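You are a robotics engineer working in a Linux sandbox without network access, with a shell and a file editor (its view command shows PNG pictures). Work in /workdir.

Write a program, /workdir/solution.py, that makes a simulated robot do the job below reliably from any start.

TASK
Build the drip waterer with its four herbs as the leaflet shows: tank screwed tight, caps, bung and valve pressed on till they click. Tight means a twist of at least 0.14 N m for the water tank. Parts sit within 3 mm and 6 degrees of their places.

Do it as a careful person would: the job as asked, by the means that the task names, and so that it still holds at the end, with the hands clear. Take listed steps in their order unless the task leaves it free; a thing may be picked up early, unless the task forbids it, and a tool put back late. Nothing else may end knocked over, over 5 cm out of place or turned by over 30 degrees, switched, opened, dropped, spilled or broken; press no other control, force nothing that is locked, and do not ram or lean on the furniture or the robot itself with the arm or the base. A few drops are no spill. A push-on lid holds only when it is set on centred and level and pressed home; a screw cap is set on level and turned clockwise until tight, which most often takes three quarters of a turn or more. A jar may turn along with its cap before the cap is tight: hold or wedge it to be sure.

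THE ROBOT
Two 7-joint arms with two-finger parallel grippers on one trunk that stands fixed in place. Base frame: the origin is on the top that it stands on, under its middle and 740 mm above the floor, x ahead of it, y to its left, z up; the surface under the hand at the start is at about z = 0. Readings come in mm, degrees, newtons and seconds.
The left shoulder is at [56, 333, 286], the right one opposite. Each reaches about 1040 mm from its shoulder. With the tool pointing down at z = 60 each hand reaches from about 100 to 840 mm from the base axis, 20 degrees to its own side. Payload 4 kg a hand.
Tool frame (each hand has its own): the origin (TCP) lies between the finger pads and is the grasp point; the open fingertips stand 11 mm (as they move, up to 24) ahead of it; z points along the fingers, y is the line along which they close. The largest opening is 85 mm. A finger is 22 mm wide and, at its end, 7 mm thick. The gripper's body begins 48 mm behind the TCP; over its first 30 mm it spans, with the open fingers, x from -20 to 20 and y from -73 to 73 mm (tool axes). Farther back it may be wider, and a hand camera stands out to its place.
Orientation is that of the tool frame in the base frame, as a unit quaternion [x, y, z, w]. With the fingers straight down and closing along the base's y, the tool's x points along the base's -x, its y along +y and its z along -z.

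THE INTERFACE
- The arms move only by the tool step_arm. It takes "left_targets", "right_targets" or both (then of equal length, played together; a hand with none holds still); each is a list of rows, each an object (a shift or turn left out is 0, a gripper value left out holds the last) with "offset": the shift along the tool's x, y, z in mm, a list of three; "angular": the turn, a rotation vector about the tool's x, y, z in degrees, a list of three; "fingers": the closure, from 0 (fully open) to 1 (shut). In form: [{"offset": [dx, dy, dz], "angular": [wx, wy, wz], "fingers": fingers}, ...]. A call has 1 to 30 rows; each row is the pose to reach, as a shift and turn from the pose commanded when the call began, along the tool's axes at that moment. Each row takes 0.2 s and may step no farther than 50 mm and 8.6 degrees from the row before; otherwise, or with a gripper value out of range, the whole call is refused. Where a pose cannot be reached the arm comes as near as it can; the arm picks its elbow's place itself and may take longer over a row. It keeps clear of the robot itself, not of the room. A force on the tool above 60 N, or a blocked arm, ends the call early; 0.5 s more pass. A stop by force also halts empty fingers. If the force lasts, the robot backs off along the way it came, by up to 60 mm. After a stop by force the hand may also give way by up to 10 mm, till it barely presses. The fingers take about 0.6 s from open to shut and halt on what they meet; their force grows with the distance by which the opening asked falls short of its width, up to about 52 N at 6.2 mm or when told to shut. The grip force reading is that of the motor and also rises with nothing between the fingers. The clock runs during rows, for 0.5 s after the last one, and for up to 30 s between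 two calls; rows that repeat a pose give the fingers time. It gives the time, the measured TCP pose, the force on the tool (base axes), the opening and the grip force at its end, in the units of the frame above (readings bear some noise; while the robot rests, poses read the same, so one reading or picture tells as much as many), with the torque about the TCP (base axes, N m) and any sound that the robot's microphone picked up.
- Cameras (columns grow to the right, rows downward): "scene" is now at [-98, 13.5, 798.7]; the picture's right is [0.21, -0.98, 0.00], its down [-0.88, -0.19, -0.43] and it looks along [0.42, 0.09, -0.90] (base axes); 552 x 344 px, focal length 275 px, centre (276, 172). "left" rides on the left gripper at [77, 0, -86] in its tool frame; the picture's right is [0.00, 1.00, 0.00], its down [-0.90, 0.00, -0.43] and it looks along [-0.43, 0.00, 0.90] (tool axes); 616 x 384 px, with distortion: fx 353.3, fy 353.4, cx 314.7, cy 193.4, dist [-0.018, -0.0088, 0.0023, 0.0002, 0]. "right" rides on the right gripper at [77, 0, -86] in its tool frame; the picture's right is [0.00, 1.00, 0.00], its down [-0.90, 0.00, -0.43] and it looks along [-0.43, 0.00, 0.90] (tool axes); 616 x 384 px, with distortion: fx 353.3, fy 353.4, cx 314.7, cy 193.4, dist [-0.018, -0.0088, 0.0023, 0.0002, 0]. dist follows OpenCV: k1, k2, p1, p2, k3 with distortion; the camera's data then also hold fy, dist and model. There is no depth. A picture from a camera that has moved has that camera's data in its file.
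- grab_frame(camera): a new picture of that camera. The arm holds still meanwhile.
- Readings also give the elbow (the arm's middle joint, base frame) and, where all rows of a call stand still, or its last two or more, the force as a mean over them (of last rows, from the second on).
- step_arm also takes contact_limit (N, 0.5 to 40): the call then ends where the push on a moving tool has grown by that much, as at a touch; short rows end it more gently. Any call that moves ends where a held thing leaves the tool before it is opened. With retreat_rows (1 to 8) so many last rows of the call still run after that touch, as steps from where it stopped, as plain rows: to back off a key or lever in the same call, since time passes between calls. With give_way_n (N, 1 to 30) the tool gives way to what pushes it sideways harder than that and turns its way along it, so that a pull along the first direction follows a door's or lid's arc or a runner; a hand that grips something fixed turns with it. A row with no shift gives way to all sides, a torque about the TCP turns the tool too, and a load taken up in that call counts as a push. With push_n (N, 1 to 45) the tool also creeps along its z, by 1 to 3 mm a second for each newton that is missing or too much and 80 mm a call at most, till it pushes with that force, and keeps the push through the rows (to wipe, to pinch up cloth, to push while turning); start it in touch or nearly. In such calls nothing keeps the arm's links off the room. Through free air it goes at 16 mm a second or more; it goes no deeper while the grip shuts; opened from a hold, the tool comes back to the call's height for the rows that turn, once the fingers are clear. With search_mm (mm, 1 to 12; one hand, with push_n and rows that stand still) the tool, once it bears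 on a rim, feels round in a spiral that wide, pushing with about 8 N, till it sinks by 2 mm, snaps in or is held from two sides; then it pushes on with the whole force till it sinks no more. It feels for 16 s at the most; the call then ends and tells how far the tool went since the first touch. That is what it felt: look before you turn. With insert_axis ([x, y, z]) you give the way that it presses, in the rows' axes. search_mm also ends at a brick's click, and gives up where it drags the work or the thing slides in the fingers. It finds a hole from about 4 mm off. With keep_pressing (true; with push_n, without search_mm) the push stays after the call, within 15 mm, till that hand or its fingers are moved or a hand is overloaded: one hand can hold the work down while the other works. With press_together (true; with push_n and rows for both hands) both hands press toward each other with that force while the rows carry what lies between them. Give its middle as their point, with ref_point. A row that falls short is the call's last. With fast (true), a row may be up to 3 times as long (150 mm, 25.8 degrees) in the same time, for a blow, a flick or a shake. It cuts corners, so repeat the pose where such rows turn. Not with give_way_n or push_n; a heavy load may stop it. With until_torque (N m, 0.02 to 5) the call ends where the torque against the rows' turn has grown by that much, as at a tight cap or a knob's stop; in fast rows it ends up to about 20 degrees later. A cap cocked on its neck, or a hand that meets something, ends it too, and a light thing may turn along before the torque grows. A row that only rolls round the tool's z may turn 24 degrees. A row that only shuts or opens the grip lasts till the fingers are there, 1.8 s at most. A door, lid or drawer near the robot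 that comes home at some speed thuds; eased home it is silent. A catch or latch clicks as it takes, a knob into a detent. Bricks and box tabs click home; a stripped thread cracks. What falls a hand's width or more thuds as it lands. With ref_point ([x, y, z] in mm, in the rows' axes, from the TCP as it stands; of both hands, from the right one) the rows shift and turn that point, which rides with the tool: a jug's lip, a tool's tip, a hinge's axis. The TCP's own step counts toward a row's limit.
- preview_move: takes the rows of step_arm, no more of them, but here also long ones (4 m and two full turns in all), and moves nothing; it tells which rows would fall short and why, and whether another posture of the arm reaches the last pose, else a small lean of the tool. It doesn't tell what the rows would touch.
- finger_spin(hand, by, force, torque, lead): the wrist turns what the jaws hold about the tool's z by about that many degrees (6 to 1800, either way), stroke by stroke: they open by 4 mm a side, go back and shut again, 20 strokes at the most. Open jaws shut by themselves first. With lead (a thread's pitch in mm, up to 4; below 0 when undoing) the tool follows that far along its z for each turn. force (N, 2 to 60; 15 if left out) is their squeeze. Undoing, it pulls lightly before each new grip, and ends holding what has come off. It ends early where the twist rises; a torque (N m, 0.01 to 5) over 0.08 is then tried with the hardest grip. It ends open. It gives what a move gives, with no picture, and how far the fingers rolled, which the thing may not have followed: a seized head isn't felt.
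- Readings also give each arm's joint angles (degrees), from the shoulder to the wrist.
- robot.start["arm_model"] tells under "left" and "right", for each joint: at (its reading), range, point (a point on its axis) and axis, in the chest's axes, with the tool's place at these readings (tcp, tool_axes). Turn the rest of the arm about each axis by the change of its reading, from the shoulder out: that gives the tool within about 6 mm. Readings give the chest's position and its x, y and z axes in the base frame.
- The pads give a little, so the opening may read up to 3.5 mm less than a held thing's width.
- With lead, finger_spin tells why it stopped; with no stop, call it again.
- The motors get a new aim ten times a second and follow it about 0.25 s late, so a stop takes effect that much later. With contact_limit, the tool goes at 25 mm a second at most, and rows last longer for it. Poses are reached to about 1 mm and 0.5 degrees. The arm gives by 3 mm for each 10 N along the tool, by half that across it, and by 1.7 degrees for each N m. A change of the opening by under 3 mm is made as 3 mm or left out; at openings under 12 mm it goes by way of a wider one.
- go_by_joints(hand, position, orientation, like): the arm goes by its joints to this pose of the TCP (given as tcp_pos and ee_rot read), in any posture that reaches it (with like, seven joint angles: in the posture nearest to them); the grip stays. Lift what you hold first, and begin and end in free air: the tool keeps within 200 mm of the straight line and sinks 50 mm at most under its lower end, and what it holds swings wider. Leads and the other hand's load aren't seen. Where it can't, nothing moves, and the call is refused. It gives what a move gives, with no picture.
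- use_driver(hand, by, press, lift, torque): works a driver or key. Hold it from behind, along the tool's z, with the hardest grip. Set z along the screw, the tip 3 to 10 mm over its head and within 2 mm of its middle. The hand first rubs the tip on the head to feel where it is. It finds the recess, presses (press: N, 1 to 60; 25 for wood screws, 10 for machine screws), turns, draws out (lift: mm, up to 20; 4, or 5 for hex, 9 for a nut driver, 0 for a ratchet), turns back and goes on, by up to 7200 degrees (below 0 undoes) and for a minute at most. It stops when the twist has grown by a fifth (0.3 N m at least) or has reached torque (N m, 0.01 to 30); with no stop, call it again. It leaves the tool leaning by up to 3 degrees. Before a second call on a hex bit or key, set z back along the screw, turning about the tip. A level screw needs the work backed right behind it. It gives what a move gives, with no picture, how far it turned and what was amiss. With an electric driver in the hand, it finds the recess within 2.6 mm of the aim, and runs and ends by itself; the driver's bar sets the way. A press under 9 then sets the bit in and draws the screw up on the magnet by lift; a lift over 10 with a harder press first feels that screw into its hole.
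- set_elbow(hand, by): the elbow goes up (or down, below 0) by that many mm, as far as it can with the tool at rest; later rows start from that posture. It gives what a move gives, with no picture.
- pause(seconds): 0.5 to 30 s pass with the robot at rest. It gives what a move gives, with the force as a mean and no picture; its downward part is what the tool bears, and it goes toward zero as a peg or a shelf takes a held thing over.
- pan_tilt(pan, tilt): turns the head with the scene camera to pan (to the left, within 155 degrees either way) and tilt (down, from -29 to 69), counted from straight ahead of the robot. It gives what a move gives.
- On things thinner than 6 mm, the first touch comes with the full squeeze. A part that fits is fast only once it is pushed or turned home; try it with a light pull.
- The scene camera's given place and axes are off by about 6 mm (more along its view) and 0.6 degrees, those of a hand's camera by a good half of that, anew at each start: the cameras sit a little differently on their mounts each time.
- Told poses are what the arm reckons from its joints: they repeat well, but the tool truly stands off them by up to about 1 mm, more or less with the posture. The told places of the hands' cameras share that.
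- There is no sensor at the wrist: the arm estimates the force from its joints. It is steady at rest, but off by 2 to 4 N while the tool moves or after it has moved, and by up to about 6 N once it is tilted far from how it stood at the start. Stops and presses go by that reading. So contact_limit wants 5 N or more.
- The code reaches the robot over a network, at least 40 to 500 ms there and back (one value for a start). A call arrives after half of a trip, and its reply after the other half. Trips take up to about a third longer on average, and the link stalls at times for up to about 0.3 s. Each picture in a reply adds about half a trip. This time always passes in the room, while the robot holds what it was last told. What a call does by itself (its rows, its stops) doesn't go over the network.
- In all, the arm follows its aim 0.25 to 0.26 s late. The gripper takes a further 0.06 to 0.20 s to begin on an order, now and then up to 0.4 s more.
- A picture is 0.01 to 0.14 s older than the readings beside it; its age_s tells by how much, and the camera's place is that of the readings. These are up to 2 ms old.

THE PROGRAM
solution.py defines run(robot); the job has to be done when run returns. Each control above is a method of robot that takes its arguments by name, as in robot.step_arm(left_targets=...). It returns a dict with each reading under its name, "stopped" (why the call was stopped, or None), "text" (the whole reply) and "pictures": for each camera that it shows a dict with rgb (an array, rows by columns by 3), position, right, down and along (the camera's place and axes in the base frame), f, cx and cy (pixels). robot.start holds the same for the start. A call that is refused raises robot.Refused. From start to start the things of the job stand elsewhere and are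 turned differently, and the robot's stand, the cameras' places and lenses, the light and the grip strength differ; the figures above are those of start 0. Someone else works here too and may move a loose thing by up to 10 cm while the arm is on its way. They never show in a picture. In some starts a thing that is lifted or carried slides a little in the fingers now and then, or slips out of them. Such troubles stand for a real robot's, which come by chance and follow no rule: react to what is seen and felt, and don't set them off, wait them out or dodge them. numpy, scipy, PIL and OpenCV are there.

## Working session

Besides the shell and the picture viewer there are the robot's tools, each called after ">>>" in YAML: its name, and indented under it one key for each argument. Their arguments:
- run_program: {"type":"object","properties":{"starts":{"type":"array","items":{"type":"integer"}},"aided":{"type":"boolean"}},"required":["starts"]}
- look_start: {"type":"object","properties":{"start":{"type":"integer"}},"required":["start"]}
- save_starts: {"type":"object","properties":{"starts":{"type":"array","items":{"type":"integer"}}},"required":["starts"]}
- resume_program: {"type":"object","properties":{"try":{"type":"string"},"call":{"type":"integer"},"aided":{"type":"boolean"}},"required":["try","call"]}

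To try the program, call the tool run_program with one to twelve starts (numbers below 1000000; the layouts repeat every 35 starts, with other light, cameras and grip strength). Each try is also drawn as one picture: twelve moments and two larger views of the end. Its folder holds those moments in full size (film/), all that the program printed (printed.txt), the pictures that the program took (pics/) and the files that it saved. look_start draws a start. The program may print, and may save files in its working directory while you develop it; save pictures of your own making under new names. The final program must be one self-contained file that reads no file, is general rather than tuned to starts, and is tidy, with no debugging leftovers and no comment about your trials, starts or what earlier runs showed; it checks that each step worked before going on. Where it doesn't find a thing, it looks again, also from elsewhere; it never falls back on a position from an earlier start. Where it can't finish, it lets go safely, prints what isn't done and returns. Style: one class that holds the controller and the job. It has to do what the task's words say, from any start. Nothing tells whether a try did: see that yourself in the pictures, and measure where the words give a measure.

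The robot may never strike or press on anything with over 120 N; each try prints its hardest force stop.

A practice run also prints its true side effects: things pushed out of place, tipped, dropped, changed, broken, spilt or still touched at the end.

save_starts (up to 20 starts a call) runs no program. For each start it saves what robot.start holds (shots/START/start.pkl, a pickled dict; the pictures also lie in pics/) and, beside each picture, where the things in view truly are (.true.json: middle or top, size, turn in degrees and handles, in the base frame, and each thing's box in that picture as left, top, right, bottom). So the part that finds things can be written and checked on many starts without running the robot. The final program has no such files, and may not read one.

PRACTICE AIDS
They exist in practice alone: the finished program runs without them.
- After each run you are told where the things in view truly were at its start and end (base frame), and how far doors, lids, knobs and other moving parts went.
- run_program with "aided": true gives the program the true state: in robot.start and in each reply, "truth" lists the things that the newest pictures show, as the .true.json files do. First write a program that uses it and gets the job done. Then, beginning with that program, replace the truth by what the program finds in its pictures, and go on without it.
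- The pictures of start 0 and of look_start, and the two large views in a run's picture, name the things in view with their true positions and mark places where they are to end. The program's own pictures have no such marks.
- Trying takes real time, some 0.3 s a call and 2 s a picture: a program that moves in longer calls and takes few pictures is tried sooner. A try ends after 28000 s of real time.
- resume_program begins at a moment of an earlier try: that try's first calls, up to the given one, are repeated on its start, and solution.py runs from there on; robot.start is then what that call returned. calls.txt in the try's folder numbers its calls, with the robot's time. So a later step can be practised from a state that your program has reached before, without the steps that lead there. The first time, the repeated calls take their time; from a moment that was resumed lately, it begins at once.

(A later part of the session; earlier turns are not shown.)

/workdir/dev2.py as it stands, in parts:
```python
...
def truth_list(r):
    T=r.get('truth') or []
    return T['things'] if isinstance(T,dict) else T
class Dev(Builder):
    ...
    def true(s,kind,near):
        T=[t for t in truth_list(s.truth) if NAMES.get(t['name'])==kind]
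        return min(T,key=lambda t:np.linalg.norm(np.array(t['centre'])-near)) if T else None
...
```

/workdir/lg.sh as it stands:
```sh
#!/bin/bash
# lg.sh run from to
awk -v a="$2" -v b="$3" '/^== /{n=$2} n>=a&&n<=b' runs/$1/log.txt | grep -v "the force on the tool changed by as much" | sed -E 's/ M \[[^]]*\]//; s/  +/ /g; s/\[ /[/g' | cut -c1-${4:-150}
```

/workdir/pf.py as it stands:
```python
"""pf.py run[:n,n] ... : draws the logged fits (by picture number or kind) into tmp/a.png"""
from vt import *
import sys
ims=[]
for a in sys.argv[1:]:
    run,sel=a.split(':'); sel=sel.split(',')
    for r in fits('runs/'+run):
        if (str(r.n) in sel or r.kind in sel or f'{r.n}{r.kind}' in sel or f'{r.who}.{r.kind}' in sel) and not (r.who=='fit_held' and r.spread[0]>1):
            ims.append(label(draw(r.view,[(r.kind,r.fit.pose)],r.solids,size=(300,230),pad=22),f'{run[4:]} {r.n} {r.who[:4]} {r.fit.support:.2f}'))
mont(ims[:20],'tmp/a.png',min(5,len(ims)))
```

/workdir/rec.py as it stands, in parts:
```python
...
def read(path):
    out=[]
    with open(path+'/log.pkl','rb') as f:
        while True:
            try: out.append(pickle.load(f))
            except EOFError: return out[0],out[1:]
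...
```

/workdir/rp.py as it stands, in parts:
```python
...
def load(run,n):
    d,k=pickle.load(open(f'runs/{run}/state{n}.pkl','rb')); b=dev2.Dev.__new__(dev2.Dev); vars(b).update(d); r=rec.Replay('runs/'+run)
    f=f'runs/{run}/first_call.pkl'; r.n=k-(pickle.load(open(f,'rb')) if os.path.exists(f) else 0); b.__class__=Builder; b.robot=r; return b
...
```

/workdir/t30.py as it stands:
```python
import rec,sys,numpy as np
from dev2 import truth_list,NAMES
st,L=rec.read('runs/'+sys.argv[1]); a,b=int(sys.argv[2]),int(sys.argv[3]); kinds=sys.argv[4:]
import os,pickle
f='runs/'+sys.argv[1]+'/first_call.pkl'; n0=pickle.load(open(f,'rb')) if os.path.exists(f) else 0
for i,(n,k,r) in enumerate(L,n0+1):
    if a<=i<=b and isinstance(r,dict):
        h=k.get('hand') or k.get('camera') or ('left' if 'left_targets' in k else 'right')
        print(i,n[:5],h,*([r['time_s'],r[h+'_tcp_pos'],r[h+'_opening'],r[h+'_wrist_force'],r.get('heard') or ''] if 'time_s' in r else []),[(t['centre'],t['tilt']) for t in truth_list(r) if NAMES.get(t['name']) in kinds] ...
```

```bash
cd /workdir; ./lg.sh 034_start41 6 6 170 | head -40; echo; ./lg.sh 034_start44 15 15 170 | head -50; echo; ./lg.sh 034_start37 18 18 170 | tail -14; grep -h "Trying\|DROP" runs/034_*/log.txt | cut -c1-150
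```

```text
== 6 cross call 247 t 453.7 cpu 54
 pick right cross [195. -86.8 21. ] seated
 picked True o 39.2 tilt 0
 [260] fit_held cross sup 0.79 n 442 ch [0.2 0. -0.5 -0.1 0.3 0.1] at [274.8 -311.1 207.6] err [-0.2 -0.1 0.6] (90.0, 0)
 [260] held cross slide [0.2 0. -0.5 -0.1 0.3 0.1] err [-0.2 -0.1 0.6] 0
 [260] locate base sup 0.77 n 212 ch [-1.2 0.9 0.6 0. 0. 0.2] at [273.7 -310.4 22.6] err [-0.3 1.6 0.6] (0.0, 0)
 left 0.4 | t 485.4 right [274.6, -310.3, 184.5] F [1.1, 1.6, 1.4] o 38.2
 [265] sits cross sup 0.24 n 370 ch [0.6 -0.1 4.8 -1.2 1.6 0.3] at [274.2 -310.6 173.8] err [-6.8 -0.6 -56.2] (90.0, 3)
 [268] sits cross sup 0.19 n 402 ch [0.7 -1.1 1.2 0.7 0. 0.7] at [274.4 -311.5 170.2] err [42.4 -1.5 83.2] (41.0, 75)
 [271] sits cross sup 0.23 n 409 ch [-2.3 -0.7 2.4 -0.3 0.3 0.1] at [271.4 -311.2 171.4] err [39.4 -1.2 84.4] (41.0, 75)
Trying again, as the cross isn't in its seat.
== 6 cross call 273 t 508.5 cpu 61
 search cross [273.7 -310.4 0. ]
 [420] <genexpr> lid sup 0.03 n 72 ch [-3.7 -1. 0. 0. 0. 0. ] at [131.2 -125.6 15. ] err [-306.8 122.4 -0. ] (-148.0, 0)
Traceback (most recent call last):
 File "/workdir/dev2.py", line 35, in search
 try: Builder.search(b,kind,centre)
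 ~~~~~~~~~~~~~~^^^^^^^^^^^^^^^
 File "/workdir/main.py", line 1222, in search
 raise RuntimeError(f"no {kind} was found")
RuntimeError: no cross was found

During handling of the above exception, another exception occurred:

Traceback (most recent call last):
 File "/workdir/dev2.py", line 79, in run
 ok=b.work(STEPS[first:last]); err=b.verdict() if ok else ''
 File "/workdir/main.py", line 1755, in work
 self.achieve(steps[0])
 ~~~~~~~~~~~~^^^^^^^^^^
 File "/workdir/main.py", line 1734, in achieve
 if self.install(step):
 ~~~~~~~~~~~~^^^^^^
 File "/workdir/dev2.py", line 48, in install
 s.reached=n; return Builder.install(s,step)
 ~~~~~~~~~~~~~~~^^^^^^^^
 File "/workdir/main.py", line 1663, in install
 self.fetch(step.kind, goal)
 ~~~~~~~~~~^^^^^^^^^^^^^^^^^
 File "/workdir/main.py", line 1543, in fetch

== 15 tank call 517 t 892.9 cpu 99
 search tank [214.6 60.9 0. ]
Traceback (most recent call last):
 File "/workdir/dev2.py", line 35, in search
 try: Builder.search(b,kind,centre)
 ~~~~~~~~~~~~~~^^^^^^^^^^^^^^^
 File "/workdir/main.py", line 1222, in search
 raise RuntimeError(f"no {kind} was found")
RuntimeError: no tank was found

During handling of the above exception, another exception occurred:

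Traceback (most recent call last):
 File "/workdir/dev2.py", line 79, in run
 ok=b.work(STEPS[first:last]); err=b.verdict() if ok else ''
 File "/workdir/main.py", line 1755, in work
 self.achieve(steps[0])
 ~~~~~~~~~~~~^^^^^^^^^^
 File "/workdir/main.py", line 1734, in achieve
 if self.install(step):
 ~~~~~~~~~~~~^^^^^^
 File "/workdir/dev2.py", line 48, in install
 s.reached=n; return Builder.install(s,step)
 ~~~~~~~~~~~~~~~^^^^^^^^
 File "/workdir/main.py", line 1663, in install
 self.fetch(step.kind, goal)
 ~~~~~~~~~~^^^^^^^^^^^^^^^^^
 File "/workdir/main.py", line 1543, in fetch
 self.search(kind, centre * [1, 1, 0])
 ~~~~~~~~~~~^^^^^^^^^^^^^^^^^^^^^^^^^^
 File "/workdir/dev2.py", line 36, in search
 except RuntimeError as e: raise KeyError(str(e))
 ^^^^^^^^^^^^^^^^^^^^^^
KeyError: 'no tank was found'

 [653] held valve slide [-0.2 0.1 -0.7 0.2 4.9 -0.1] err [-0.8 0.4 -0.9] 6
 [653] locate lid sup 0.38 n 88 ch [-0.1 0.6 0.2 -0.8 -0.6 0. ] at [306.9 51.6 299.7] err [-3.1 3.6 -29.3] (-70.0, 0)
 [653] locate strainer sup 0.08 n 1 ch [0.7 0.4 -0. -0. 0. 0. ] at [308.7 49.7 276. ] err [-0.3 -0.3 -0. ] (-54.0, 0)
 [653] locate tank sup 0.91 n 54 ch [-3.3 1.7 -0.5 -0.8 -2.1 0. ] at [306.8 51.8 227.5] err [-2.2 1.8 -0.5] (-149.0, 0)
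 left 8.1 | t 1337.0 right [297.7, 56.5, 347.7] F [0.8, 1.9, 1.4] o 17.6
 pushed, left 6.9 | t 1339.0 right [297.6, 56.4, 346.5] F [-0.1, -0.4, 10.6] o 17.6
 pressed 20 | t 1342.9 right [297.7, 57.4, 344.6] F [-1.4, 0.2, 18.4] o 17.6
 pressed 27 | t 1344.8 right [298.2, 57.9, 344.3] F [-1.4, 1.3, 27.9] o 17.6
 pressed 34 | t 1346.8 right [298.4, 58.1, 344.1] F [-0.5, 0.8, 34.0] o 17.6
 eased | t 1348.7 right [298.6, 56.1, 344.7] F [-0.1, 1.8, 5.8] o 17.6
 [664] sits valve sup 0.95 n 78 ch [2.8 -1.1 1.3 -3.8 -3.4 0. ] at [306.4 51.5 318.8] err [-0.6 0.5 -0.2] (-65.0, 7)
 [668] heard: snap
 pressed 25 | t 1360.5 right [301.6, 55.8, 354.6] F [-1.0, 0.5, 23.6] o 0.0
 eased | t 1362.4 right [301.9, 55.5, 355.3] F [0.6, 0.3, 6.5] o 0.0
Trying again, as the tank slipped out of the fingers.
  DROP tank tool [471.3 442.2 155.4] call 506 dt 1.6
  DROP lies ([568.0, 466.0, 30.0], 90) base [347.4  74.2]
Trying again, as the valve isn't fast in its seat.
Trying again, as the cross isn't in its seat.
Trying again, as the dripper slipped out of the fingers.
  DROP dripper tool [300.1 -67.1 174.5] call 323 dt 4.8
  DROP lies ([301.0, -67.0, 6.0], 85) base [305.5  67.5]
Trying again, as the cross isn't in its seat.
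```

View /workdir/runs/034_start41/film.png

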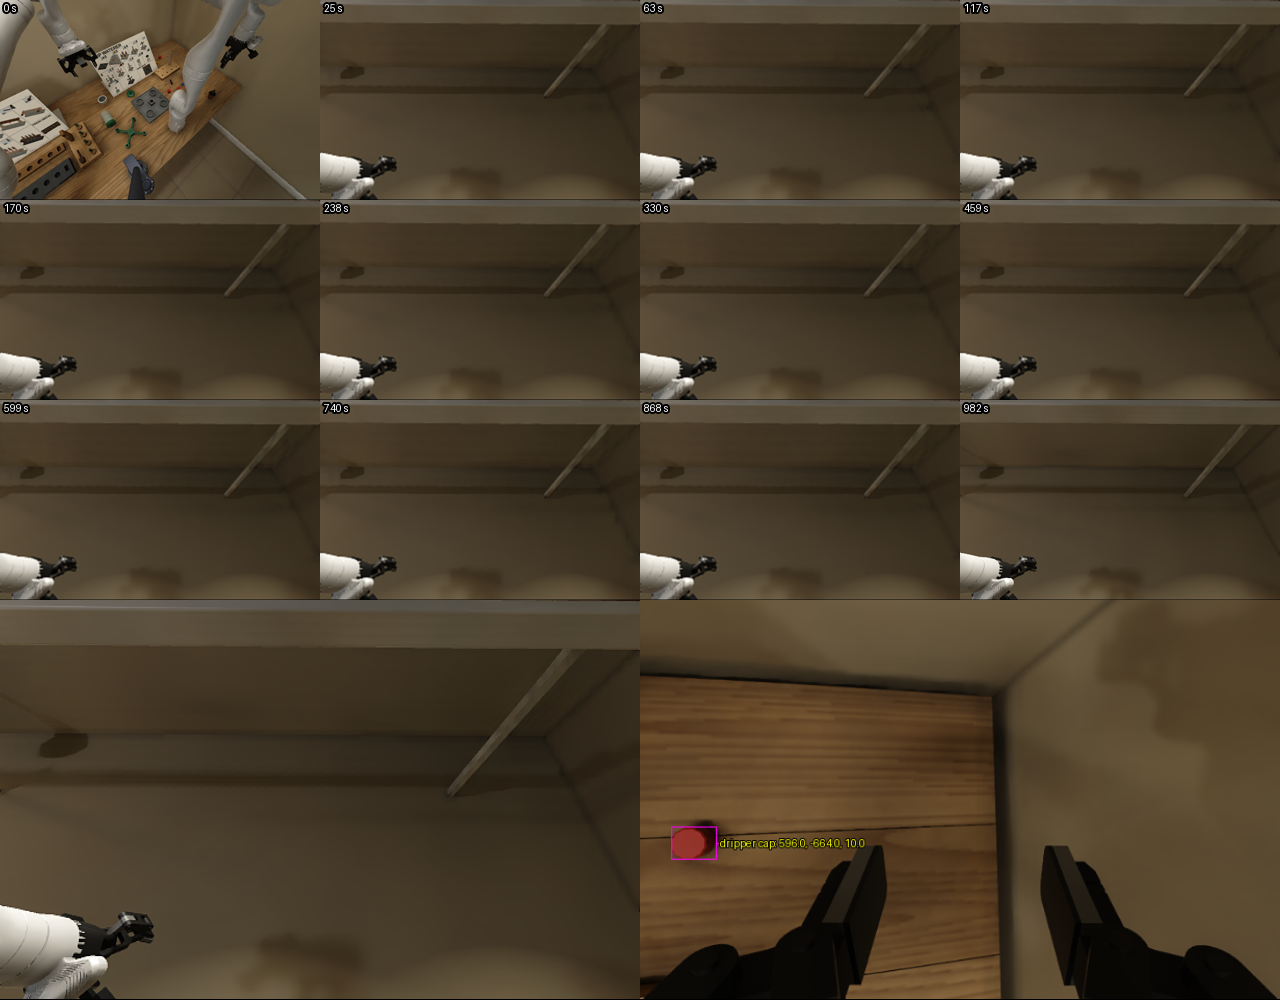

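```bash
cd /workdir && python3 t30.py 034_start41 259 267 cross | cut -c1-170; grep -l "cross isn't" runs/034_*/log.txt; grep -l "valve isn't" runs/034_*/log.txt; python3 - <<'EOF'
import rec
st,L=rec.read('runs/034_start41')
for i in (262,263): print(L[i][0],{k:(v if not isinstance(v,list) else v[:1]+v[-1:]) for k,v in L[i][1].items()}, [l for l in L[i][2]['text'].split('\n') if 'left_' not in l][:12])
EOF
```

```text
259 go_by right 478.4 [274.8, -311.2, 222.7] 39.2 [0.6, 2.2, -0.3]  [([275.0, -311.0, 207.0], 0)]
260 grab_ right [([275.0, -311.0, 207.0], 0)]
261 step_ right 482.8 [273.4, -310.6, 207.0] 39.2 [0.1, 2.2, 0.1]  [([273.0, -311.0, 191.0], 0)]
262 step_ right 485.4 [274.6, -310.3, 184.5] 38.2 [1.1, 1.6, 1.4]  [([275.0, -310.0, 169.0], 0)]
263 step_ right 487.0 [273.9, -310.4, 184.0] 53.6 [-1.3, 1.7, -0.4]  [([279.0, -311.0, 172.0], 2)]
264 step_ right 488.8 [273.7, -310.6, 244.4] 54.0 [-0.7, 0.2, -1.8]  [([281.0, -311.0, 230.0], 3)]
265 grab_ right [([281.0, -310.0, 230.0], 3)]
266 go_by right 493.2 [198.7, -311.2, 233.9] 54.0 [1.2, 2.0, 0.0]  [([232.0, -310.0, 87.0], 75)]
267 go_by right 496.1 [240.4, -276.8, 284.5] 54.0 [1.2, 2.3, 0.5]  [([232.0, -310.0, 87.0], 75)]
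runs/034_start41/log.txt
runs/034_start5/log.txt
runs/034_start37/log.txt
step_arm {'right_targets': [{'fingers': 0.371764705882353}, {'fingers': 0.371764705882353}]} ['time_s: 487.0', 'right_tcp_pos: [273.9, -310.4, 184.0]', 'right_ee_rot: [0.705, 0.709, -0.004, 0.001]', 'right_wrist_force: [-1.3, 1.7, -0.4]', 'right_mean force: [-0.5, 1.64, 0.04]', 'right_moment: [-0.3, 0.23, 0.25]', 'right_opening: 53.6', 'right_grip_force: 0.1', 'right_joint angles: [-50.4, 61.6, -120.0, 133.3, 49.4, 90.0, -0.2]', 'right_elbow: [281.9, -623.1, 491.0]', "right joints allow a turn about the tool's z of: [260.0, -130.0]", 'chest position: [-0.1, 0.1, 285.8]']
step_arm {'right_targets': [{'offset': [np.float64(-0.0847194672924502), np.float64(-0.05115817081331216), np.float64(-11.99959188695268)], 'angular': [np.float64(2.257929708981013e-18), np.float64(-5.447980380203858e-18), np.float64(8.638399273898112e-18)]}, {'offset': [np.float64(-0.42359733646225095), np.float64(-0.25579085406656077), np.float64(-59.9979594347634)], 'angular': [np.float64(1.1289648544905065e-17), np.float64(-2.723990190101929e-17), np.float64(4.3191996369490564e-17)]}]} ['time_s: 488.8', 'right_tcp_pos: [273.7, -310.6, 244.4]', 'right_ee_rot: [0.705, 0.709, -0.002, 0.002]', 'right_wrist_force: [-0.7, 0.2, -1.8]', 'right_moment: [0.05, 0.06, -0.16]', 'right_opening: 54.0', 'right_grip_force: 0.0', 'right_joint angles: [-53.4, 57.1, -127.2, 125.4, 42.2, 96.0, 4.4]', 'right_elbow: [255.9, -621.0, 519.2]', "right joints allow a turn about the tool's z of: [250.0, -130.0]", 'chest position: [-0.1, 0.1, 285.8]', 'chest axes: [[1.0, 0.0, 0.0], [0.0, 1.0, 0.0], [0.0, 0.0, 1.0]]']
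```

```bash
cd /workdir && ./lg.sh 034_start37 17 18 170 | head -42; ./lg.sh 034_start12 18 18 170 | tail -14; python3 pf.py 034_start37:locate.lid,sits.valve,sits.lid 034_start12:locate.lid,sits.valve 034_start5:locate.lid 034_start19:locate.lid 034_start36:locate.lid 034_start38:locate.lid 034_start39:locate.lid 034_start42:locate.lid
```

```text
== 17 lid call 581 t 1203.0 cpu 133
 pick left lid [450. 203. 15.] seated
 picked True o 22.0 tilt 0
 [594] fit_held lid sup 0.83 n 118 ch [-1.2 -0.2 1.6 -0.1 -0.1 0. ] at [311.2 49.9 324.7] err [0.2 -0.1 -1.3] (-72.0, 1)
 [594] held lid slide [-1.1 -0.2 1.6 -0.1 -0.1 0. ] err [0.2 -0.1 -1.3] 1
 [594] locate strainer sup 0.95 n 62 ch [-2.1 -0.8 -0.8 -0.3 -1.4 0. ] at [308. 49.3 275.2] err [0. -0.7 -0.8] (-56.0, 0)
 left -1.2 | t 1230.4 left [306.0, 49.8, 329.0] F [2.0, 1.0, 2.7] o 22.0
 [599] sits lid sup 0.93 n 89 ch [-0.8 0.2 -1.2 -0.2 -1.4 0. ] at [307.2 49.6 298.3] err [-0.8 -0.4 -0.7] (-72.0, 0)
== 18 valve call 599 t 1233.8 cpu 136
 pick right valve [333.5 -264.2 8.7] seated
 picked True o 18.0 tilt 30
 [624] fit_held valve sup 1.00 n 45 ch [0.2 0.3 1.5 -0.1 -2.5 0.2] at [307.1 51. 346.9] err [-0.9 2. -0.1] (-60.0, 1)
 [624] held valve slide [0.7 0.2 1.5 -0.1 -2.5 0.2] err [-0.9 2. -0.1] 1
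 [624] locate lid sup 0.98 n 81 ch [-1.1 1.6 -0.2 3.2 2. 0. ] at [306.9 51. 299.3] err [-0.1 1. 0.3] (-72.0, 0)
 left 5.4 | t 1282.9 right [318.2, 31.3, 341.2] F [1.4, 0.9, 0.7] o 18.0
 pushed, left 4.5 | t 1284.9 right [318.5, 31.4, 340.0] F [2.5, 1.5, 11.7] o 18.0
 pressed 20 | t 1288.8 right [318.6, 31.6, 338.9] F [1.4, 1.9, 19.5] o 18.0
 pressed 27 | t 1290.8 right [319.1, 31.6, 337.9] F [1.5, 1.2, 26.9] o 18.0
 pressed 34 | t 1292.7 right [319.7, 32.3, 335.7] F [1.4, 0.9, 31.9] o 18.0
 eased | t 1294.7 right [319.0, 31.5, 336.6] F [0.9, 0.5, 6.0] o 18.0
 [635] sits valve sup 0.81 n 36 ch [-0.3 1.2 -3.1 -2.6 -2.3 0. ] at [306.6 52.1 314.4] err [-1.4 3.1 -6.6] (-60.0, 7)
 pressed 25 | t 1306.5 right [314.4, 38.4, 351.0] F [1.1, 2.0, 24.8] o 0.0
 pressed 35 | t 1308.4 right [314.6, 38.8, 350.2] F [2.0, 3.3, 35.2] o 0.0
 pressed 45 | t 1310.4 right [314.4, 38.6, 349.3] F [1.3, 3.8, 44.1] o 0.0
 pressed 45 | t 1312.3 right [314.8, 38.5, 349.3] F [0.8, 3.8, 45.6] o 0.0
 eased | t 1314.3 right [315.4, 37.7, 351.3] F [2.6, 1.5, 5.6] o 0.0
Trying again, as the valve isn't fast in its seat.
== 18 valve call 644 t 1316.0 cpu 139
 pick right valve [306.9 51. 317.5] seated
 [647] confirm valve sup 1.00 n 54 ch [-0.8 2.4 0. 0. 0. 0. ] at [306.2 53.4 317.5] err [-1.8 3.4 -1.5] (-60.0, 7)
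 picked True o 17.6 tilt 15
 [653] fit_held valve sup 0.90 n 71 ch [0.8 0.1 -0.7 0.2 4.9 -0.1] at [309.2 49.4 348.1] err [-0.8 0.4 -0.9] (-60.0, 6)
 [653] held valve slide [-0.2 0.1 -0.7 0.2 4.9 -0.1] err [-0.8 0.4 -0.9] 6
 [653] locate lid sup 0.38 n 88 ch [-0.1 0.6 0.2 -0.8 -0.6 0. ] at [306.9 51.6 299.7] err [-3.1 3.6 -29.3] (-70.0, 0)
 [653] locate strainer sup 0.08 n 1 ch [0.7 0.4 -0. -0. 0. 0. ] at [308.7 49.7 276. ] err [-0.3 -0.3 -0. ] (-54.0, 0)
 [653] locate tank sup 0.91 n 54 ch [-3.3 1.7 -0.5 -0.8 -2.1 0. ] at [306.8 51.8 227.5] err [-2.2 1.8 -0.5] (-149.0, 0)
 left 8.1 | t 1337.0 right [297.7, 56.5, 347.7] F [0.8, 1.9, 1.4] o 17.6
 pushed, left 6.9 | t 1339.0 right [297.6, 56.4, 346.5] F [-0.1, -0.4, 10.6] o 17.6
 pressed 20 | t 1342.9 right [297.7, 57.4, 344.6] F [-1.4, 0.2, 18.4] o 17.6
 pressed 27 | t 1344.8 right [298.2, 57.9, 344.3] F [-1.4, 1.3, 27.9] o 17.6
 pressed 34 | t 1346.8 right [298.4, 58.1, 344.1] F [-0.5, 0.8, 34.0] o 17.6
 eased | t 1348.7 right [298.6, 56.1, 344.7] F [-0.1, 1.8, 5.8] o 17.6
 [761] <genexpr> valve sup 0.14 n 29 ch [-2. 3.7 0. 0. 0. 0.8] at [539.6 -331.3 8.7] err [11.6 -20.3 -0.3] (-53.0, 90)
 pick right valve [528.8 -310.3 8.7] seated
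 picked True o 17.6 tilt 30
 [781] fit_held valve sup 1.00 n 39 ch [-0.6 0. 2.1 0. -3.3 -0. ] at [292.1 57.3 346.7] err [-0.9 3.3 0.7] (-71.0, 0)
 [781] held valve slide [0.1 0. 2.2 0. -3.3 -0. ] err [-0.9 3.3 0.7] 0
 [781] locate lid sup 1.00 n 78 ch [-0.9 -0.3 0.2 2.8 1.8 0. ] at [293.3 54.9 299.7] err [-0.7 1.9 0.7] (-81.0, 0)
 left 9.3 | t 1666.8 right [306.2, 35.0, 344.1] F [-1.2, -3.3, 2.2] o 17.6
 pushed, left 6.4 | t 1668.8 right [306.4, 35.7, 341.2] F [-1.0, -2.6, 11.2] o 17.6
 pressed 20 | t 1672.6 right [306.5, 36.1, 339.1] F [-1.8, -3.0, 19.3] o 17.6
 pressed 27 | t 1674.6 right [306.2, 35.6, 335.6] F [-0.1, -3.1, 21.2] o 17.6
 [788] heard: snap
 pressed 34 | t 1676.5 right [306.2, 36.2, 334.2] F [-0.2, -3.4, 33.2] o 17.6
 eased | t 1678.5 right [306.1, 35.5, 334.9] F [-1.7, -2.2, 6.5] o 17.6
 [792] sits valve sup 1.00 n 41 ch [0.4 -0.4 1.1 2.5 1. 0. ] at [293.7 54.6 318.6] err [-0.3 1.6 1.6] (-70.0, 5)
```

View /workdir/tmp/a.png

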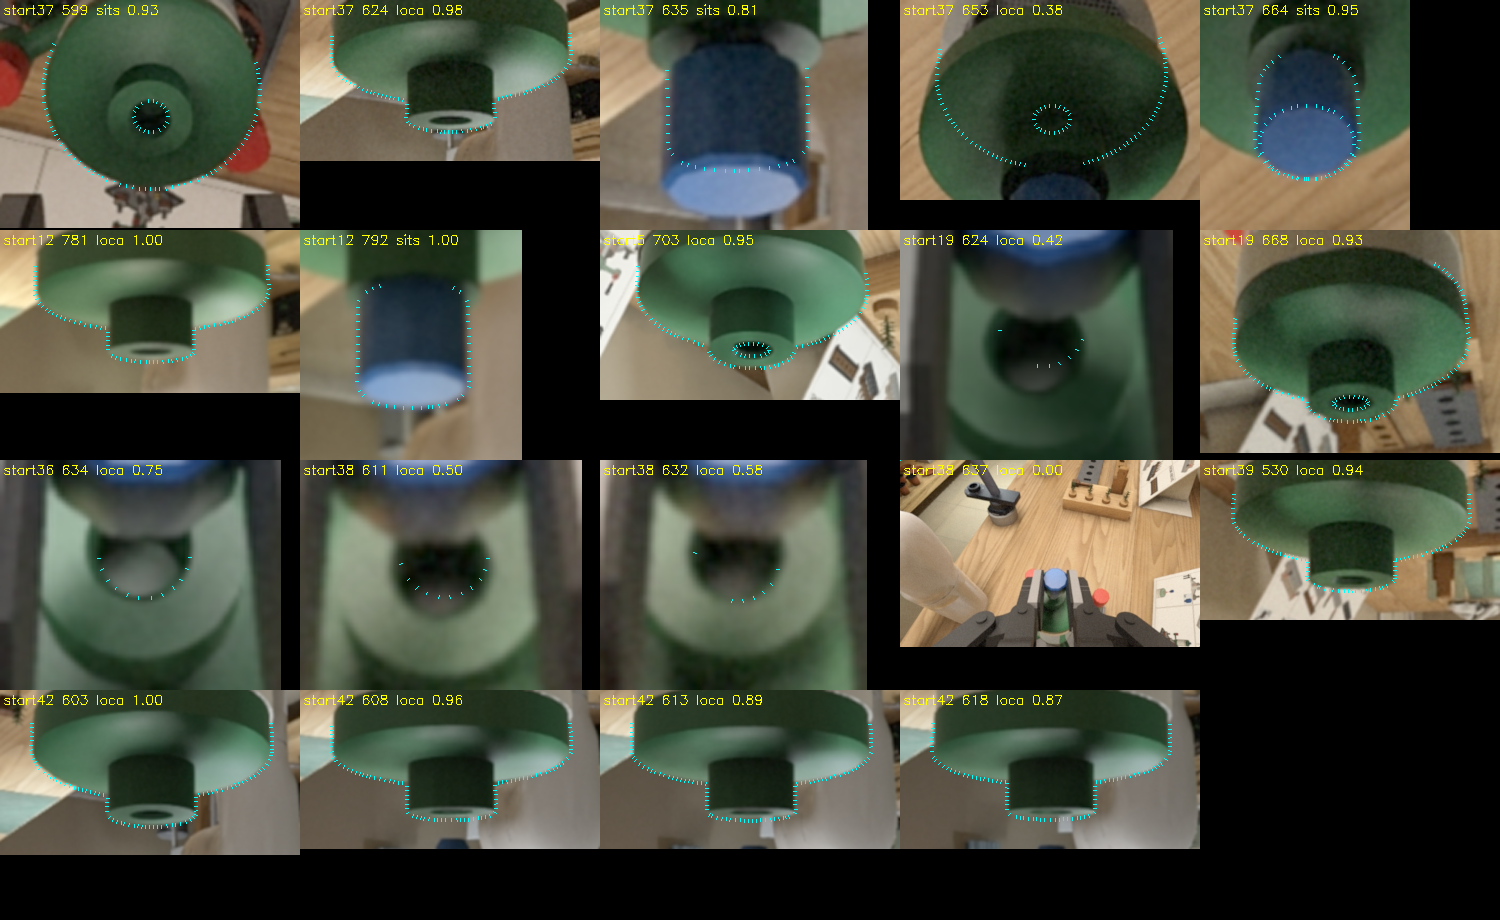

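```bash
cd /workdir && cat t44.py; cat held.py; OMP_NUM_THREADS=1 python3 t44.py '03[34]*' 2>&1 | tail -30
```

```text
from main import *
import glob,pickle,sys
np.set_printoptions(precision=1,suppress=True,linewidth=200)
for d in sorted(glob.glob('runs/'+sys.argv[1])):
    try: f=open(d+'/fits.pkl','rb')
    except: continue
    R=[]
    while True:
        try: R.append(pickle.load(f))
        except EOFError: break
    F=[r for r in R if getattr(r,'who','')=='fit_held' and r.spread[0]<1]; T=[r for r in F if r.true and np.linalg.norm(middle(r.kind,r.pose)-r.true['centre'])<25]
    out=[]
    for r in T:
        e=r.tool[:3,:3].T@(r.true['centre']-middle(r.kind,r.pose)); tilt=angle(r.pose[:3,2],UP)
        if np.linalg.norm(e)>2.6 or abs(tilt-r.true['tilt'])>2.5: out.append(f"{r.n} {r.kind} {e} {tilt:.0f}/{r.true['tilt']}")
    print(d[5:],len(F),len(T),out)
from vt import *
import glob,os
def helds(fresh=False):
    if os.path.exists('tmp/held2.pkl') and not fresh: return pickle.load(open('tmp/held2.pkl','rb'))
    out=[]
    for d in sorted(glob.glob('runs/0[1-9]*')):
        if not os.path.exists(d+'/fits.pkl'): continue
        R=[]
        with open(d+'/fits.pkl','rb') as f:
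            while True:
                try: R.append(pickle.load(f))
                except EOFError: break
        R=[r for r in R if getattr(r,'who','')=='fit_held' and r.spread[0]<1]
        if not R: continue
        st,L=rec.read(d); n0=pickle.load(open(d+'/first_call.pkl','rb')) if os.path.exists(d+'/first_call.pkl') else 0; last=None
        for r in R:
            first=last is None or last.kind!=r.kind or r.n-last.n>10; last=r
            if not first: continue
            r.view=mkview(L[r.n-1-n0][2]['pictures'][r.hand]); r.view.camera=r.camera; r.run=d[5:].replace('start',''); r.view.rgb=r.view.rgb.astype(np.float16); del r.view.logs
            if r.true and np.linalg.norm(middle(r.kind,r.pose)-r.true['centre'])>25: r.true=None
            out.append(r)
    pickle.dump(out,open('tmp/held2.pkl','wb')); return out
def load(r):
    v=Record(**vars(r.view)); v.rgb=v.rgb.astype(np.float32); v.logs=np.log(v.rgb+8); return v
if __name__=='__main__':
    H=helds(True); S={}
    for r in H:
        f=align(load(r),r.solids,r.kind,r.pose,[0.8,0.8,0.5,0.3,1,0.3],r.frame); r.f=f; S.setdefault(r.kind,[]).append(f.support)
    for k,v in S.items(): print(k,len(v),np.sort(v).round(2)[:12].tolist())
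    W=sorted(H,key=lambda r:r.f.support)[:21]
    mont([label(draw(load(r),[(r.kind,r.f.pose)],r.solids,size=(215,230),pad=20),f'{r.run} {r.n} {r.f.support:.2f}') for r in W],'tmp/a.png',7)
033_start1 10 10 ['315 post [ 5.3 -0.4 -0.3] 0/0']
033_start12 0 0 []
033_start14 21 21 ['301 post [ 5.7 -0.5 -0.4] 0/0', '595 tank [-0.9 -0.4  6. ] 0/0']
033_start19 11 11 []
033_start5 9 9 []
033_start8 19 19 ['392 dripper [-1.   0.6  2.1] 0/6']
034_start12 24 24 ['324 cross [-6.1  0.2  0.8] 0/0']
034_start19 27 27 ['532 tank [2.6 0.3 0.8] 1/3', '537 tank [ 2.5 -0.1  1.4] 0/3', '542 tank [ 2.  -0.4  0.8] 1/4']
034_start36 22 22 ['262 post [ 3.7 -0.2  1.2] 0/0', '344 dripper [-1.7 -0.   8.5] 0/10']
034_start37 21 21 ['653 valve [ 2.2 -0.3 -2.5] 0/6']
034_start38 22 22 ['318 dripper [ 1.2 -0.5 -0.1] 0/3']
034_start39 20 20 ['328 dripper [ 1.  -1.8  0. ] 0/3']
034_start41 7 7 []
034_start42 25 24 ['199 herb [-0.3  0.3  4.1] 0/1', '255 cross [ 3.4  0.4 -1.2] 0/8', '308 dripper [-1.9  0.7  2.8] 0/1', '613 valve [ 1.3 -0.3 -2.8] 3/1', '618 valve [ 1.4 -0.6 -2.4] 3/1']
034_start44 16 16 ['191 herb [-0.2 -0.1 10.8] 0/1', '314 cross [5.9 0.7 0.5] 0/4']
034_start5 22 22 ['359 cross [ 2.7 -0.1 -2. ] 0/9']
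```

```bash
cd /workdir && for a in 033_start1:315 033_start14:301 033_start14:595 033_start8:392 034_start12:324 034_start36:262 034_start36:344 034_start42:199 034_start42:255 034_start42:308 034_start44:191 034_start44:314 034_start5:359; do grep -h "\[${a#*:}\] held" runs/${a%:*}/log.txt | sed -E 's/  +/ /g; s/\[ /[/g'; done; ./lg.sh 034_start19 15 15 140 | grep -v "fit_held\|strokes" | tail -22; ./lg.sh 034_start42 18 18 140 | grep -v fit_held | tail -32
```

```text
 [315] held post slide [3.8 0. 0.4 0. 0.2 -0. ] err [-1.2 -0.6 -0.6] 0
 [301] held post slide [3.8 0.1 1.2 0.2 0.3 -0. ] err [0.3 -1.6 -1.5] 0
 [595] held tank slide [-0.1 -0.1 5.6 -0.1 0.1 0. ] err [0.7 -0.5 0.4] 0
 [392] held dripper slide [0.3 0.1 1.6 -0.6 -2.8 0.5] err [0.2 0.1 0.5] 6
 [324] held cross slide [-6.2 0. 1.5 -0.1 0.2 -0.2] err [-0.2 0.1 -0.6] 0
 [262] held post slide [3.9 0.1 1.5 0.1 0.1 0.1] err [0.3 0. -0.3] 0
 [344] held dripper slide [1.9 -0.1 4.3 0. -5.8 -0.1] err [1.1 -2.1 -0.3] 10
 [199] held herb slide [-0.7 -0.3 4. -0.2 3. 0. ] err [-0.6 0.1 0.1] 1
 [255] held cross slide [5.1 -0.1 -0.1 -0.2 -6.4 -0.3] err [-0.3 -0.6 -0.1] 8
 [308] held dripper slide [-3. -0. 3.3 -0.1 0.8 -0.1] err [-0.4 -0.6 -0.8] 1
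 [191] held herb slide [0.3 0.6 0.5 0.7 4. -0. ] err [1.1 -0.5 10.3] 1
 [314] held cross slide [7.6 -0.2 0.5 0.2 -3.1 0. ] err [-1. 0.5 0.5] 4
 [359] held cross slide [5.2 -0.1 -0.5 -0. -7.7 -0.3] err [0.2 0.1 -0.3] 9
 [527] locate cross sup 0.90 n 172 ch [-0.3 0.7 0.8 -0.3 -0.1 3.5] at [222.2 141.5 169.8] err [-0.8 -0.5 0.8] (-87.0, 0)
 left 12.8 | t 954.0 left [220.1, 141.4, 267.5] F [2.0, -1.3, 1.1] o 58.5
 pushed, left 12.4 | t 955.8 left [221.2, 140.3, 267.1] F [1.6, -0.9, 13.8] o 58.5
 [532] held tank slide [0.4 0. -0.5 -0.1 -0.3 0. ] err [2.3 -0.7 1.2] 3
 [532] locate cross sup 0.98 n 126 ch [-0. -0.3 0.7 -0.2 0.1 -0.3] at [222.2 141.1 169.7] err [-0.8 -0.9 0.7] (-88.0, 0)
 left 13.4 | t 961.0 left [221.5, 140.6, 267.6] F [1.6, 0.2, 0.4] o 58.5
 [535] the left tool went since the first touch: [2.2, -0.3, 0.0]
 pushed, left 13.0 | t 978.2 left [223.8, 140.5, 267.2] F [-0.6, -0.6, 4.3] o 58.5
 [537] held tank slide [0.1 -0. -0.2 -0. -0.1 0. ] err [2.5 -0.4 1.5] 3
 [537] locate cross sup 0.85 n 130 ch [0.1 0.3 0.3 0.8 0.5 -1.8] at [222.3 141.5 169.3] err [0.3 -0.5 0.3] (-90.0, 0)
 left 13.7 | t 983.2 left [219.8, 140.4, 267.7] F [0.7, -3.6, 1.0] o 58.5
 [540] the left tool went since the first touch: [0.2, -2.5, -0.1]
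 pushed, left 13.5 | t 1000.4 left [220.2, 137.1, 267.5] F [-0.6, -1.4, 6.4] o 58.5
 [542] held tank slide [0. -0. -0. 0.1 -0.2 -0. ] err [2.2 -0.1 0.6] 4
 [542] locate cross sup 0.91 n 121 ch [-0. -0.1 0.2 0.1 0. -0.1] at [222.2 141.3 169.2] err [0.2 -0.7 0.2] (-90.0, 0)
 left 8.0 | t 1005.9 left [223.3, 139.9, 262.0] F [0.6, -1.2, -0.5] o 58.5
 pushed, left 7.0 | t 1007.8 left [224.0, 139.2, 261.0] F [1.7, -2.2, 11.0] o 58.5
 [546] fingers rolled: 900.0
 [547] fingers rolled: 165.0
 [547] stopped: the twist at the wrist rose to the torque asked for
 spun 1065.0 | t 1099.7 left [230.0, 138.1, 259.7] F [0.1, -1.4, -2.3] o 72.5
 [550] sits tank sup 0.81 n 401 ch [0.4 0.3 -0.4 -0.9 2. 0. ] at [222.6 141.6 227.6] err [-2.4 -1.4 -0.4] (-62.0, 0)
== 18 valve call 563 t 1112.8 cpu 129
 pick right valve [538.2 -214.7 8.7] ('to', array([590. , -287.5, 8.7]), array([-1., 0., 0.]))
 picked True o 17.9 tilt 0
 [582] held valve slide [-0.9 0. 0.1 -0. 0.5 -0.1] err [-0.6 -0.4 -0.4] 90
 pick right valve [577.5 -287.5 8.7] seated
 picked True o 17.6 tilt 30
 [603] held valve slide [-0.9 0.2 1.5 -0. -2.2 0. ] err [-1.3 1.7 -0.7] 1
 [603] locate lid sup 1.00 n 86 ch [0.4 0.6 -0.8 2.1 1.3 0. ] at [306.5 66.2 298.7] err [-0.5 0.2 -0.3] (36.0, 0)
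 left 8.6 | t 1210.7 right [318.3, 46.3, 342.8] F [0.3, 1.6, 1.5] o 17.6
 pushed, left 8.4 | t 1212.5 right [318.4, 46.2, 342.4] F [0.3, 1.9, 12.2] o 17.6
 [608] held valve slide [-0.3 -0. 0.4 -0. 0. 0. ] err [-1. 2.3 -0.7] 1
 [608] locate lid sup 0.96 n 83 ch [0.1 0.3 -0.6 2.8 1.5 0. ] at [306.6 66.4 298.9] err [-0.4 0.4 -0.1] (36.0, 0)
 left 8.6 | t 1217.0 right [318.6, 45.9, 342.4] F [-0.7, 1.7, 3.1] o 17.6
 [611] the right tool went since the first touch: [-0.2, -2.4, -0.2]
 pushed, left 8.5 | t 1234.3 right [318.5, 43.4, 342.2] F [0.1, 2.4, 9.0] o 17.6
 [613] held valve slide [-0.3 -0. 0.2 -0. 0.3 0. ] err [-1.9 2.6 -0.2] 1
 [613] locate lid sup 0.89 n 85 ch [-0.2 -0.1 -0.8 2.8 1.6 0. ] at [306.4 66.3 298.7] err [0.4 -0.7 -0.3] (38.0, 0)
 left 8.9 | t 1238.8 right [319.1, 43.0, 342.5] F [-0.7, 2.2, 0.6] o 17.6
 [616] the right tool went since the first touch: [2.2, -0.4, -0.1]
 pushed, left 8.4 | t 1256.1 right [321.4, 42.8, 342.0] F [1.2, 2.1, 7.2] o 17.6
 [618] held valve slide [-0.2 -0. 0.1 -0. 0.2 0. ] err [-1.9 2.2 0.1] 1
 [618] locate lid sup 0.87 n 84 ch [-0.5 0.7 -0.7 2.9 1.7 0. ] at [305.9 67. 298.8] err [-0.1 -0. -0.2] (39.0, 0)
 left 3.8 | t 1261.0 right [317.3, 47.5, 337.3] F [-1.4, 0.8, 0.1] o 17.6
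 pushed, left 2.5 | t 1262.8 right [317.4, 47.9, 335.7] F [0.1, 1.4, 12.5] o 17.6
 [623] heard: snap
 pressed 20 | t 1266.5 right [317.7, 48.1, 332.3] F [1.0, 1.0, 18.9] o 17.6
 eased | t 1268.4 right [317.8, 47.8, 332.6] F [1.4, 2.0, 6.7] o 17.6
 [627] sits valve sup 1.00 n 42 ch [1. -1.9 -0.6 1.4 0.2 0. ] at [306.8 65.1 316.9] err [0.8 -1.9 -0.1] (-51.0, 4)
```

```bash
cd /workdir && ./lg.sh 034_start38 18 18 140 | grep -v fit_held | tail -32; ./lg.sh 034_start19 18 18 140 | grep -v fit_held | tail -22; grep -h "things\|^ok" runs/034_start44/log.txt; python3 - <<'EOF'
import json
T=json.load(open('/workdir/shots/9/pics/000_scene.true.json'))['things']; print([(t['name'],t['centre']) for t in T if 'water tank' in t['name']])
import rec
from dev2 import truth_list
st,L=rec.read('runs/034_start44')
S=[(i+1,t['centre'],t['yaw'],t['tilt']) for i,(n,k,r) in enumerate(L) if n=='grab_frame' for t in truth_list(r) if t['name']=='water tank']
print(S[:1],S[-1:],[s[0] for s in S])
EOF
```

```text
== 18 valve call 595 t 1191.8 cpu 131
 pick right valve [330.5 -703.6 8.7] seated
 picked True o 17.9 tilt 30
 [611] held valve slide [-0.5 -0.1 -1.7 -0. 1.1 -0. ] err [0.3 -0.3 0.9] 1
 [611] locate lid sup 0.50 n 10 ch [1.9 1.3 0.2 -0.3 0.1 0. ] at [300.1 -337.2 299.7] err [1.1 1.8 0.7] (-107.0, 0)
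 [611] locate strainer sup 0.00 n 0 ch [0. 0. 0. 0. 0. 0.] at [298.2 -338.5 276. ] err [-0.8 -0.5 0. ] (36.0, 0)
 [611] locate tank sup 0.00 n 0 ch [0. 0. 0. 0. 0. 0.] at [296.5 -339.3 228. ] err [-1.5 -1.3 0. ] (-106.0, 0)
 [611] locate cross sup 0.00 n 0 ch [0. 0. 0. 0. 0. 0.] at [299.1 -337.2 169. ] err [1.1 0.8 0. ] (-2.0, 0)
 [611] locate base sup 0.00 n 0 ch [0. 0. 0. 0. 0. 0.] at [298.1 -339.4 22. ] err [0.1 -1.4 0. ] (-89.0, 0)
 REFUSED go_by_joints it found no way there; nothing moved
 [626] find_again base sup 0.79 n 158 ch [1.1 -0.6 0. 0. 0. 1.4] at [301.9 -342.8 22. ] err [3.9 -4.8 0. ] (-89.0, 0)
 [628] find_again base sup 0.58 n 118 ch [-1. 3. 0. 0. 0. 0.1] at [300.9 -339.9 22. ] err [2.9 -1.9 0. ] (-89.0, 0)
== 18 valve call 628 t 1253.5 cpu 140
 [632] held valve slide [0.2 -0.1 -0.4 -0. 0.3 -0.1] err [-0.2 0.2 1.6] 2
 [632] locate lid sup 0.58 n 8 ch [-0.4 -0.2 0.1 0.1 -0.1 0. ] at [300.6 -339.2 299.6] err [1.6 -0.2 0.6] (-107.0, 0)
 left 9.1 | t 1263.2 right [306.2, -356.9, 343.5] F [-0.9, -1.2, 2.6] o 17.9
 pushed, left 7.5 | t 1265.1 right [306.6, -356.7, 341.8] F [-0.5, -1.9, 11.5] o 17.9
 [637] held valve slide [0.5 -0. -0.5 -0. -0.7 -0. ] err [0.5 -0.8 2.7] 2
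 [637] locate lid sup 0.00 n 0 ch [0. 0. 0. 0. 0. 0.] at [300.6 -339.2 299.5] err [2.6 -0.2 0.5] (-107.0, 0)
 [637] locate strainer sup 0.00 n 0 ch [0. 0. 0. 0. 0. 0.] at [301. -339. 276.] err [2. -1. 0.] (36.0, 0)
 [637] locate tank sup 0.00 n 0 ch [0. 0. 0. 0. 0. 0.] at [299.3 -339.8 228. ] err [1.3 -1.8 0. ] (-105.0, 0)
 [637] locate cross sup 0.00 n 0 ch [0. 0. 0. 0. 0. 0.] at [301.9 -337.7 169. ] err [3.9 0.3 0. ] (-1.0, 0)
 [637] locate base sup 0.00 n 0 ch [0. 0. 0. 0. 0. 0.] at [300.9 -339.9 22. ] err [2.9 -1.9 0. ] (-89.0, 0)
 left 9.4 | t 1269.9 right [305.9, -355.9, 343.0] F [0.0, -2.0, 3.3] o 17.9
 [640] the right tool went since the first touch: [-0.5, 2.3, -2.9]
 pushed, left 6.3 | t 1287.2 right [305.5, -353.7, 339.9] F [-1.4, -1.5, 7.5] o 17.9
 pressed 20 | t 1291.1 right [306.2, -354.1, 339.0] F [-1.2, -1.6, 19.4] o 17.9
 pressed 27 | t 1293.0 right [306.8, -354.3, 337.9] F [-0.8, -1.9, 25.1] o 17.9
 [644] heard: snap
 pressed 34 | t 1294.9 right [306.8, -355.0, 334.4] F [-1.4, -1.9, 34.9] o 17.9
 eased | t 1296.8 right [305.4, -354.1, 335.2] F [-1.4, -1.1, 6.0] o 17.9
 [648] sits valve sup 0.92 n 73 ch [-1.6 2.2 0.3 1.9 2.3 0. ] at [299. -337. 317.8] err [1. -0. 0.8] (-75.0, 1)
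 picked True o 17.5 tilt 30
 [624] held valve slide [-0.2 0. -1.6 0.1 0.9 0.1] err [0.4 -0.2 0.1] 0
 [624] locate lid sup 0.42 n 7 ch [-1.3 -0.6 0.1 0.1 -0.2 0. ] at [224. 141.8 299.6] err [-1. -1.2 0.6] (-113.0, 0)
 [624] locate strainer sup 0.00 n 0 ch [0. 0. 0. 0. 0. 0.] at [225.3 142.5 276. ] err [0.3 0.5 0. ] (-128.0, 0)
 [624] locate tank sup 0.00 n 0 ch [0. 0. 0. 0. 0. 0.] at [223.1 142.3 228. ] err [-1.9 -0.7 -0. ] (-62.0, 0)
 [624] locate cross sup 0.00 n 0 ch [0. 0. 0. 0. 0. 0.] at [222.2 141.3 169. ] err [-2.8 -1.7 -0. ] (-92.0, 0)
 [624] locate base sup 0.00 n 0 ch [0. 0. 0. 0. 0. 0.] at [221.5 141.5 22. ] err [-3.5 -1.5 -0. ] (-93.0, 0)
 [630] find_again base sup 0.71 n 185 ch [2.4 1.1 0. 0. 0. -0.1] at [227.5 142.8 22. ] err [2.5 -0.2 0. ] (-93.0, 0)
 [634] find_again base sup 0.76 n 221 ch [-2.5 -1.4 0. 0. 0. -0.2] at [225. 141.4 22. ] err [-0. -1.6 0. ] (-93.0, 0)
== 18 valve call 634 t 1251.4 cpu 149
 [638] held valve slide [0.3 -0. -0.2 -0. -0.2 -0. ] err [0.8 -0.4 0.7] 91
== 18 valve call 641 t 1268.0 cpu 149
 pick right valve [212.5 -87.5 8.7] seated
 picked True o 18.0 tilt 45
 [668] held valve slide [0.1 0.1 -0.2 -0.3 -0.9 0.3] err [-0.1 0.9 1.7] 1
 [668] locate lid sup 0.93 n 109 ch [-3.5 3. 1. 1. 0.4 0. ] at [225.3 145.1 300.5] err [0.3 2.1 1.5] (-113.0, 0)
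 left 7.4 | t 1312.7 right [220.2, 126.8, 345.0] F [-0.2, -0.1, 1.3] o 18.0
 pushed, left 6.0 | t 1314.6 right [219.4, 127.4, 343.3] F [1.6, -0.2, 11.3] o 18.0
 [673] heard: snap
 pressed 20 | t 1318.2 right [219.6, 127.8, 337.8] F [0.8, 1.2, 16.6] o 18.0
 eased | t 1320.1 right [219.9, 127.4, 338.2] F [1.5, 0.6, 5.5] o 18.0
 [677] sits valve sup 0.92 n 75 ch [-0. -0.1 1. 7.2 -0.8 0. ] at [225.3 145. 318.5] err [-0.7 2. 1.5] (-91.0, 1)
things [] 23 bench [ 260.7 -288. ]
[]
[(6, [390.0, 426.0, 30.0], -161.0, 90)] [(790, [390.0, 426.0, 30.0], -161.0, 90)] [6, 15, 41, 50, 54, 74, 88, 94, 98, 101, 106, 126, 145, 157, 161, 171, 181, 185, 191, 197, 204, 217, 222, 231, 244, 249, 255, 267, 272, 277, 279, 282, 292, 297, 303, 314, 319, 324, 332, 340, 345, 350, 360, 365, 370, 389, 394, 401, 420, 425, 430, 438, 448, 454, 462, 470, 474, 483, 491, 499, 509, 517, 520, 524, 527, 533, 538, 543, 546, 549, 552, 556, 559, 601, 608, 632, 648, 660, 671, 693, 723, 771, 790]
```

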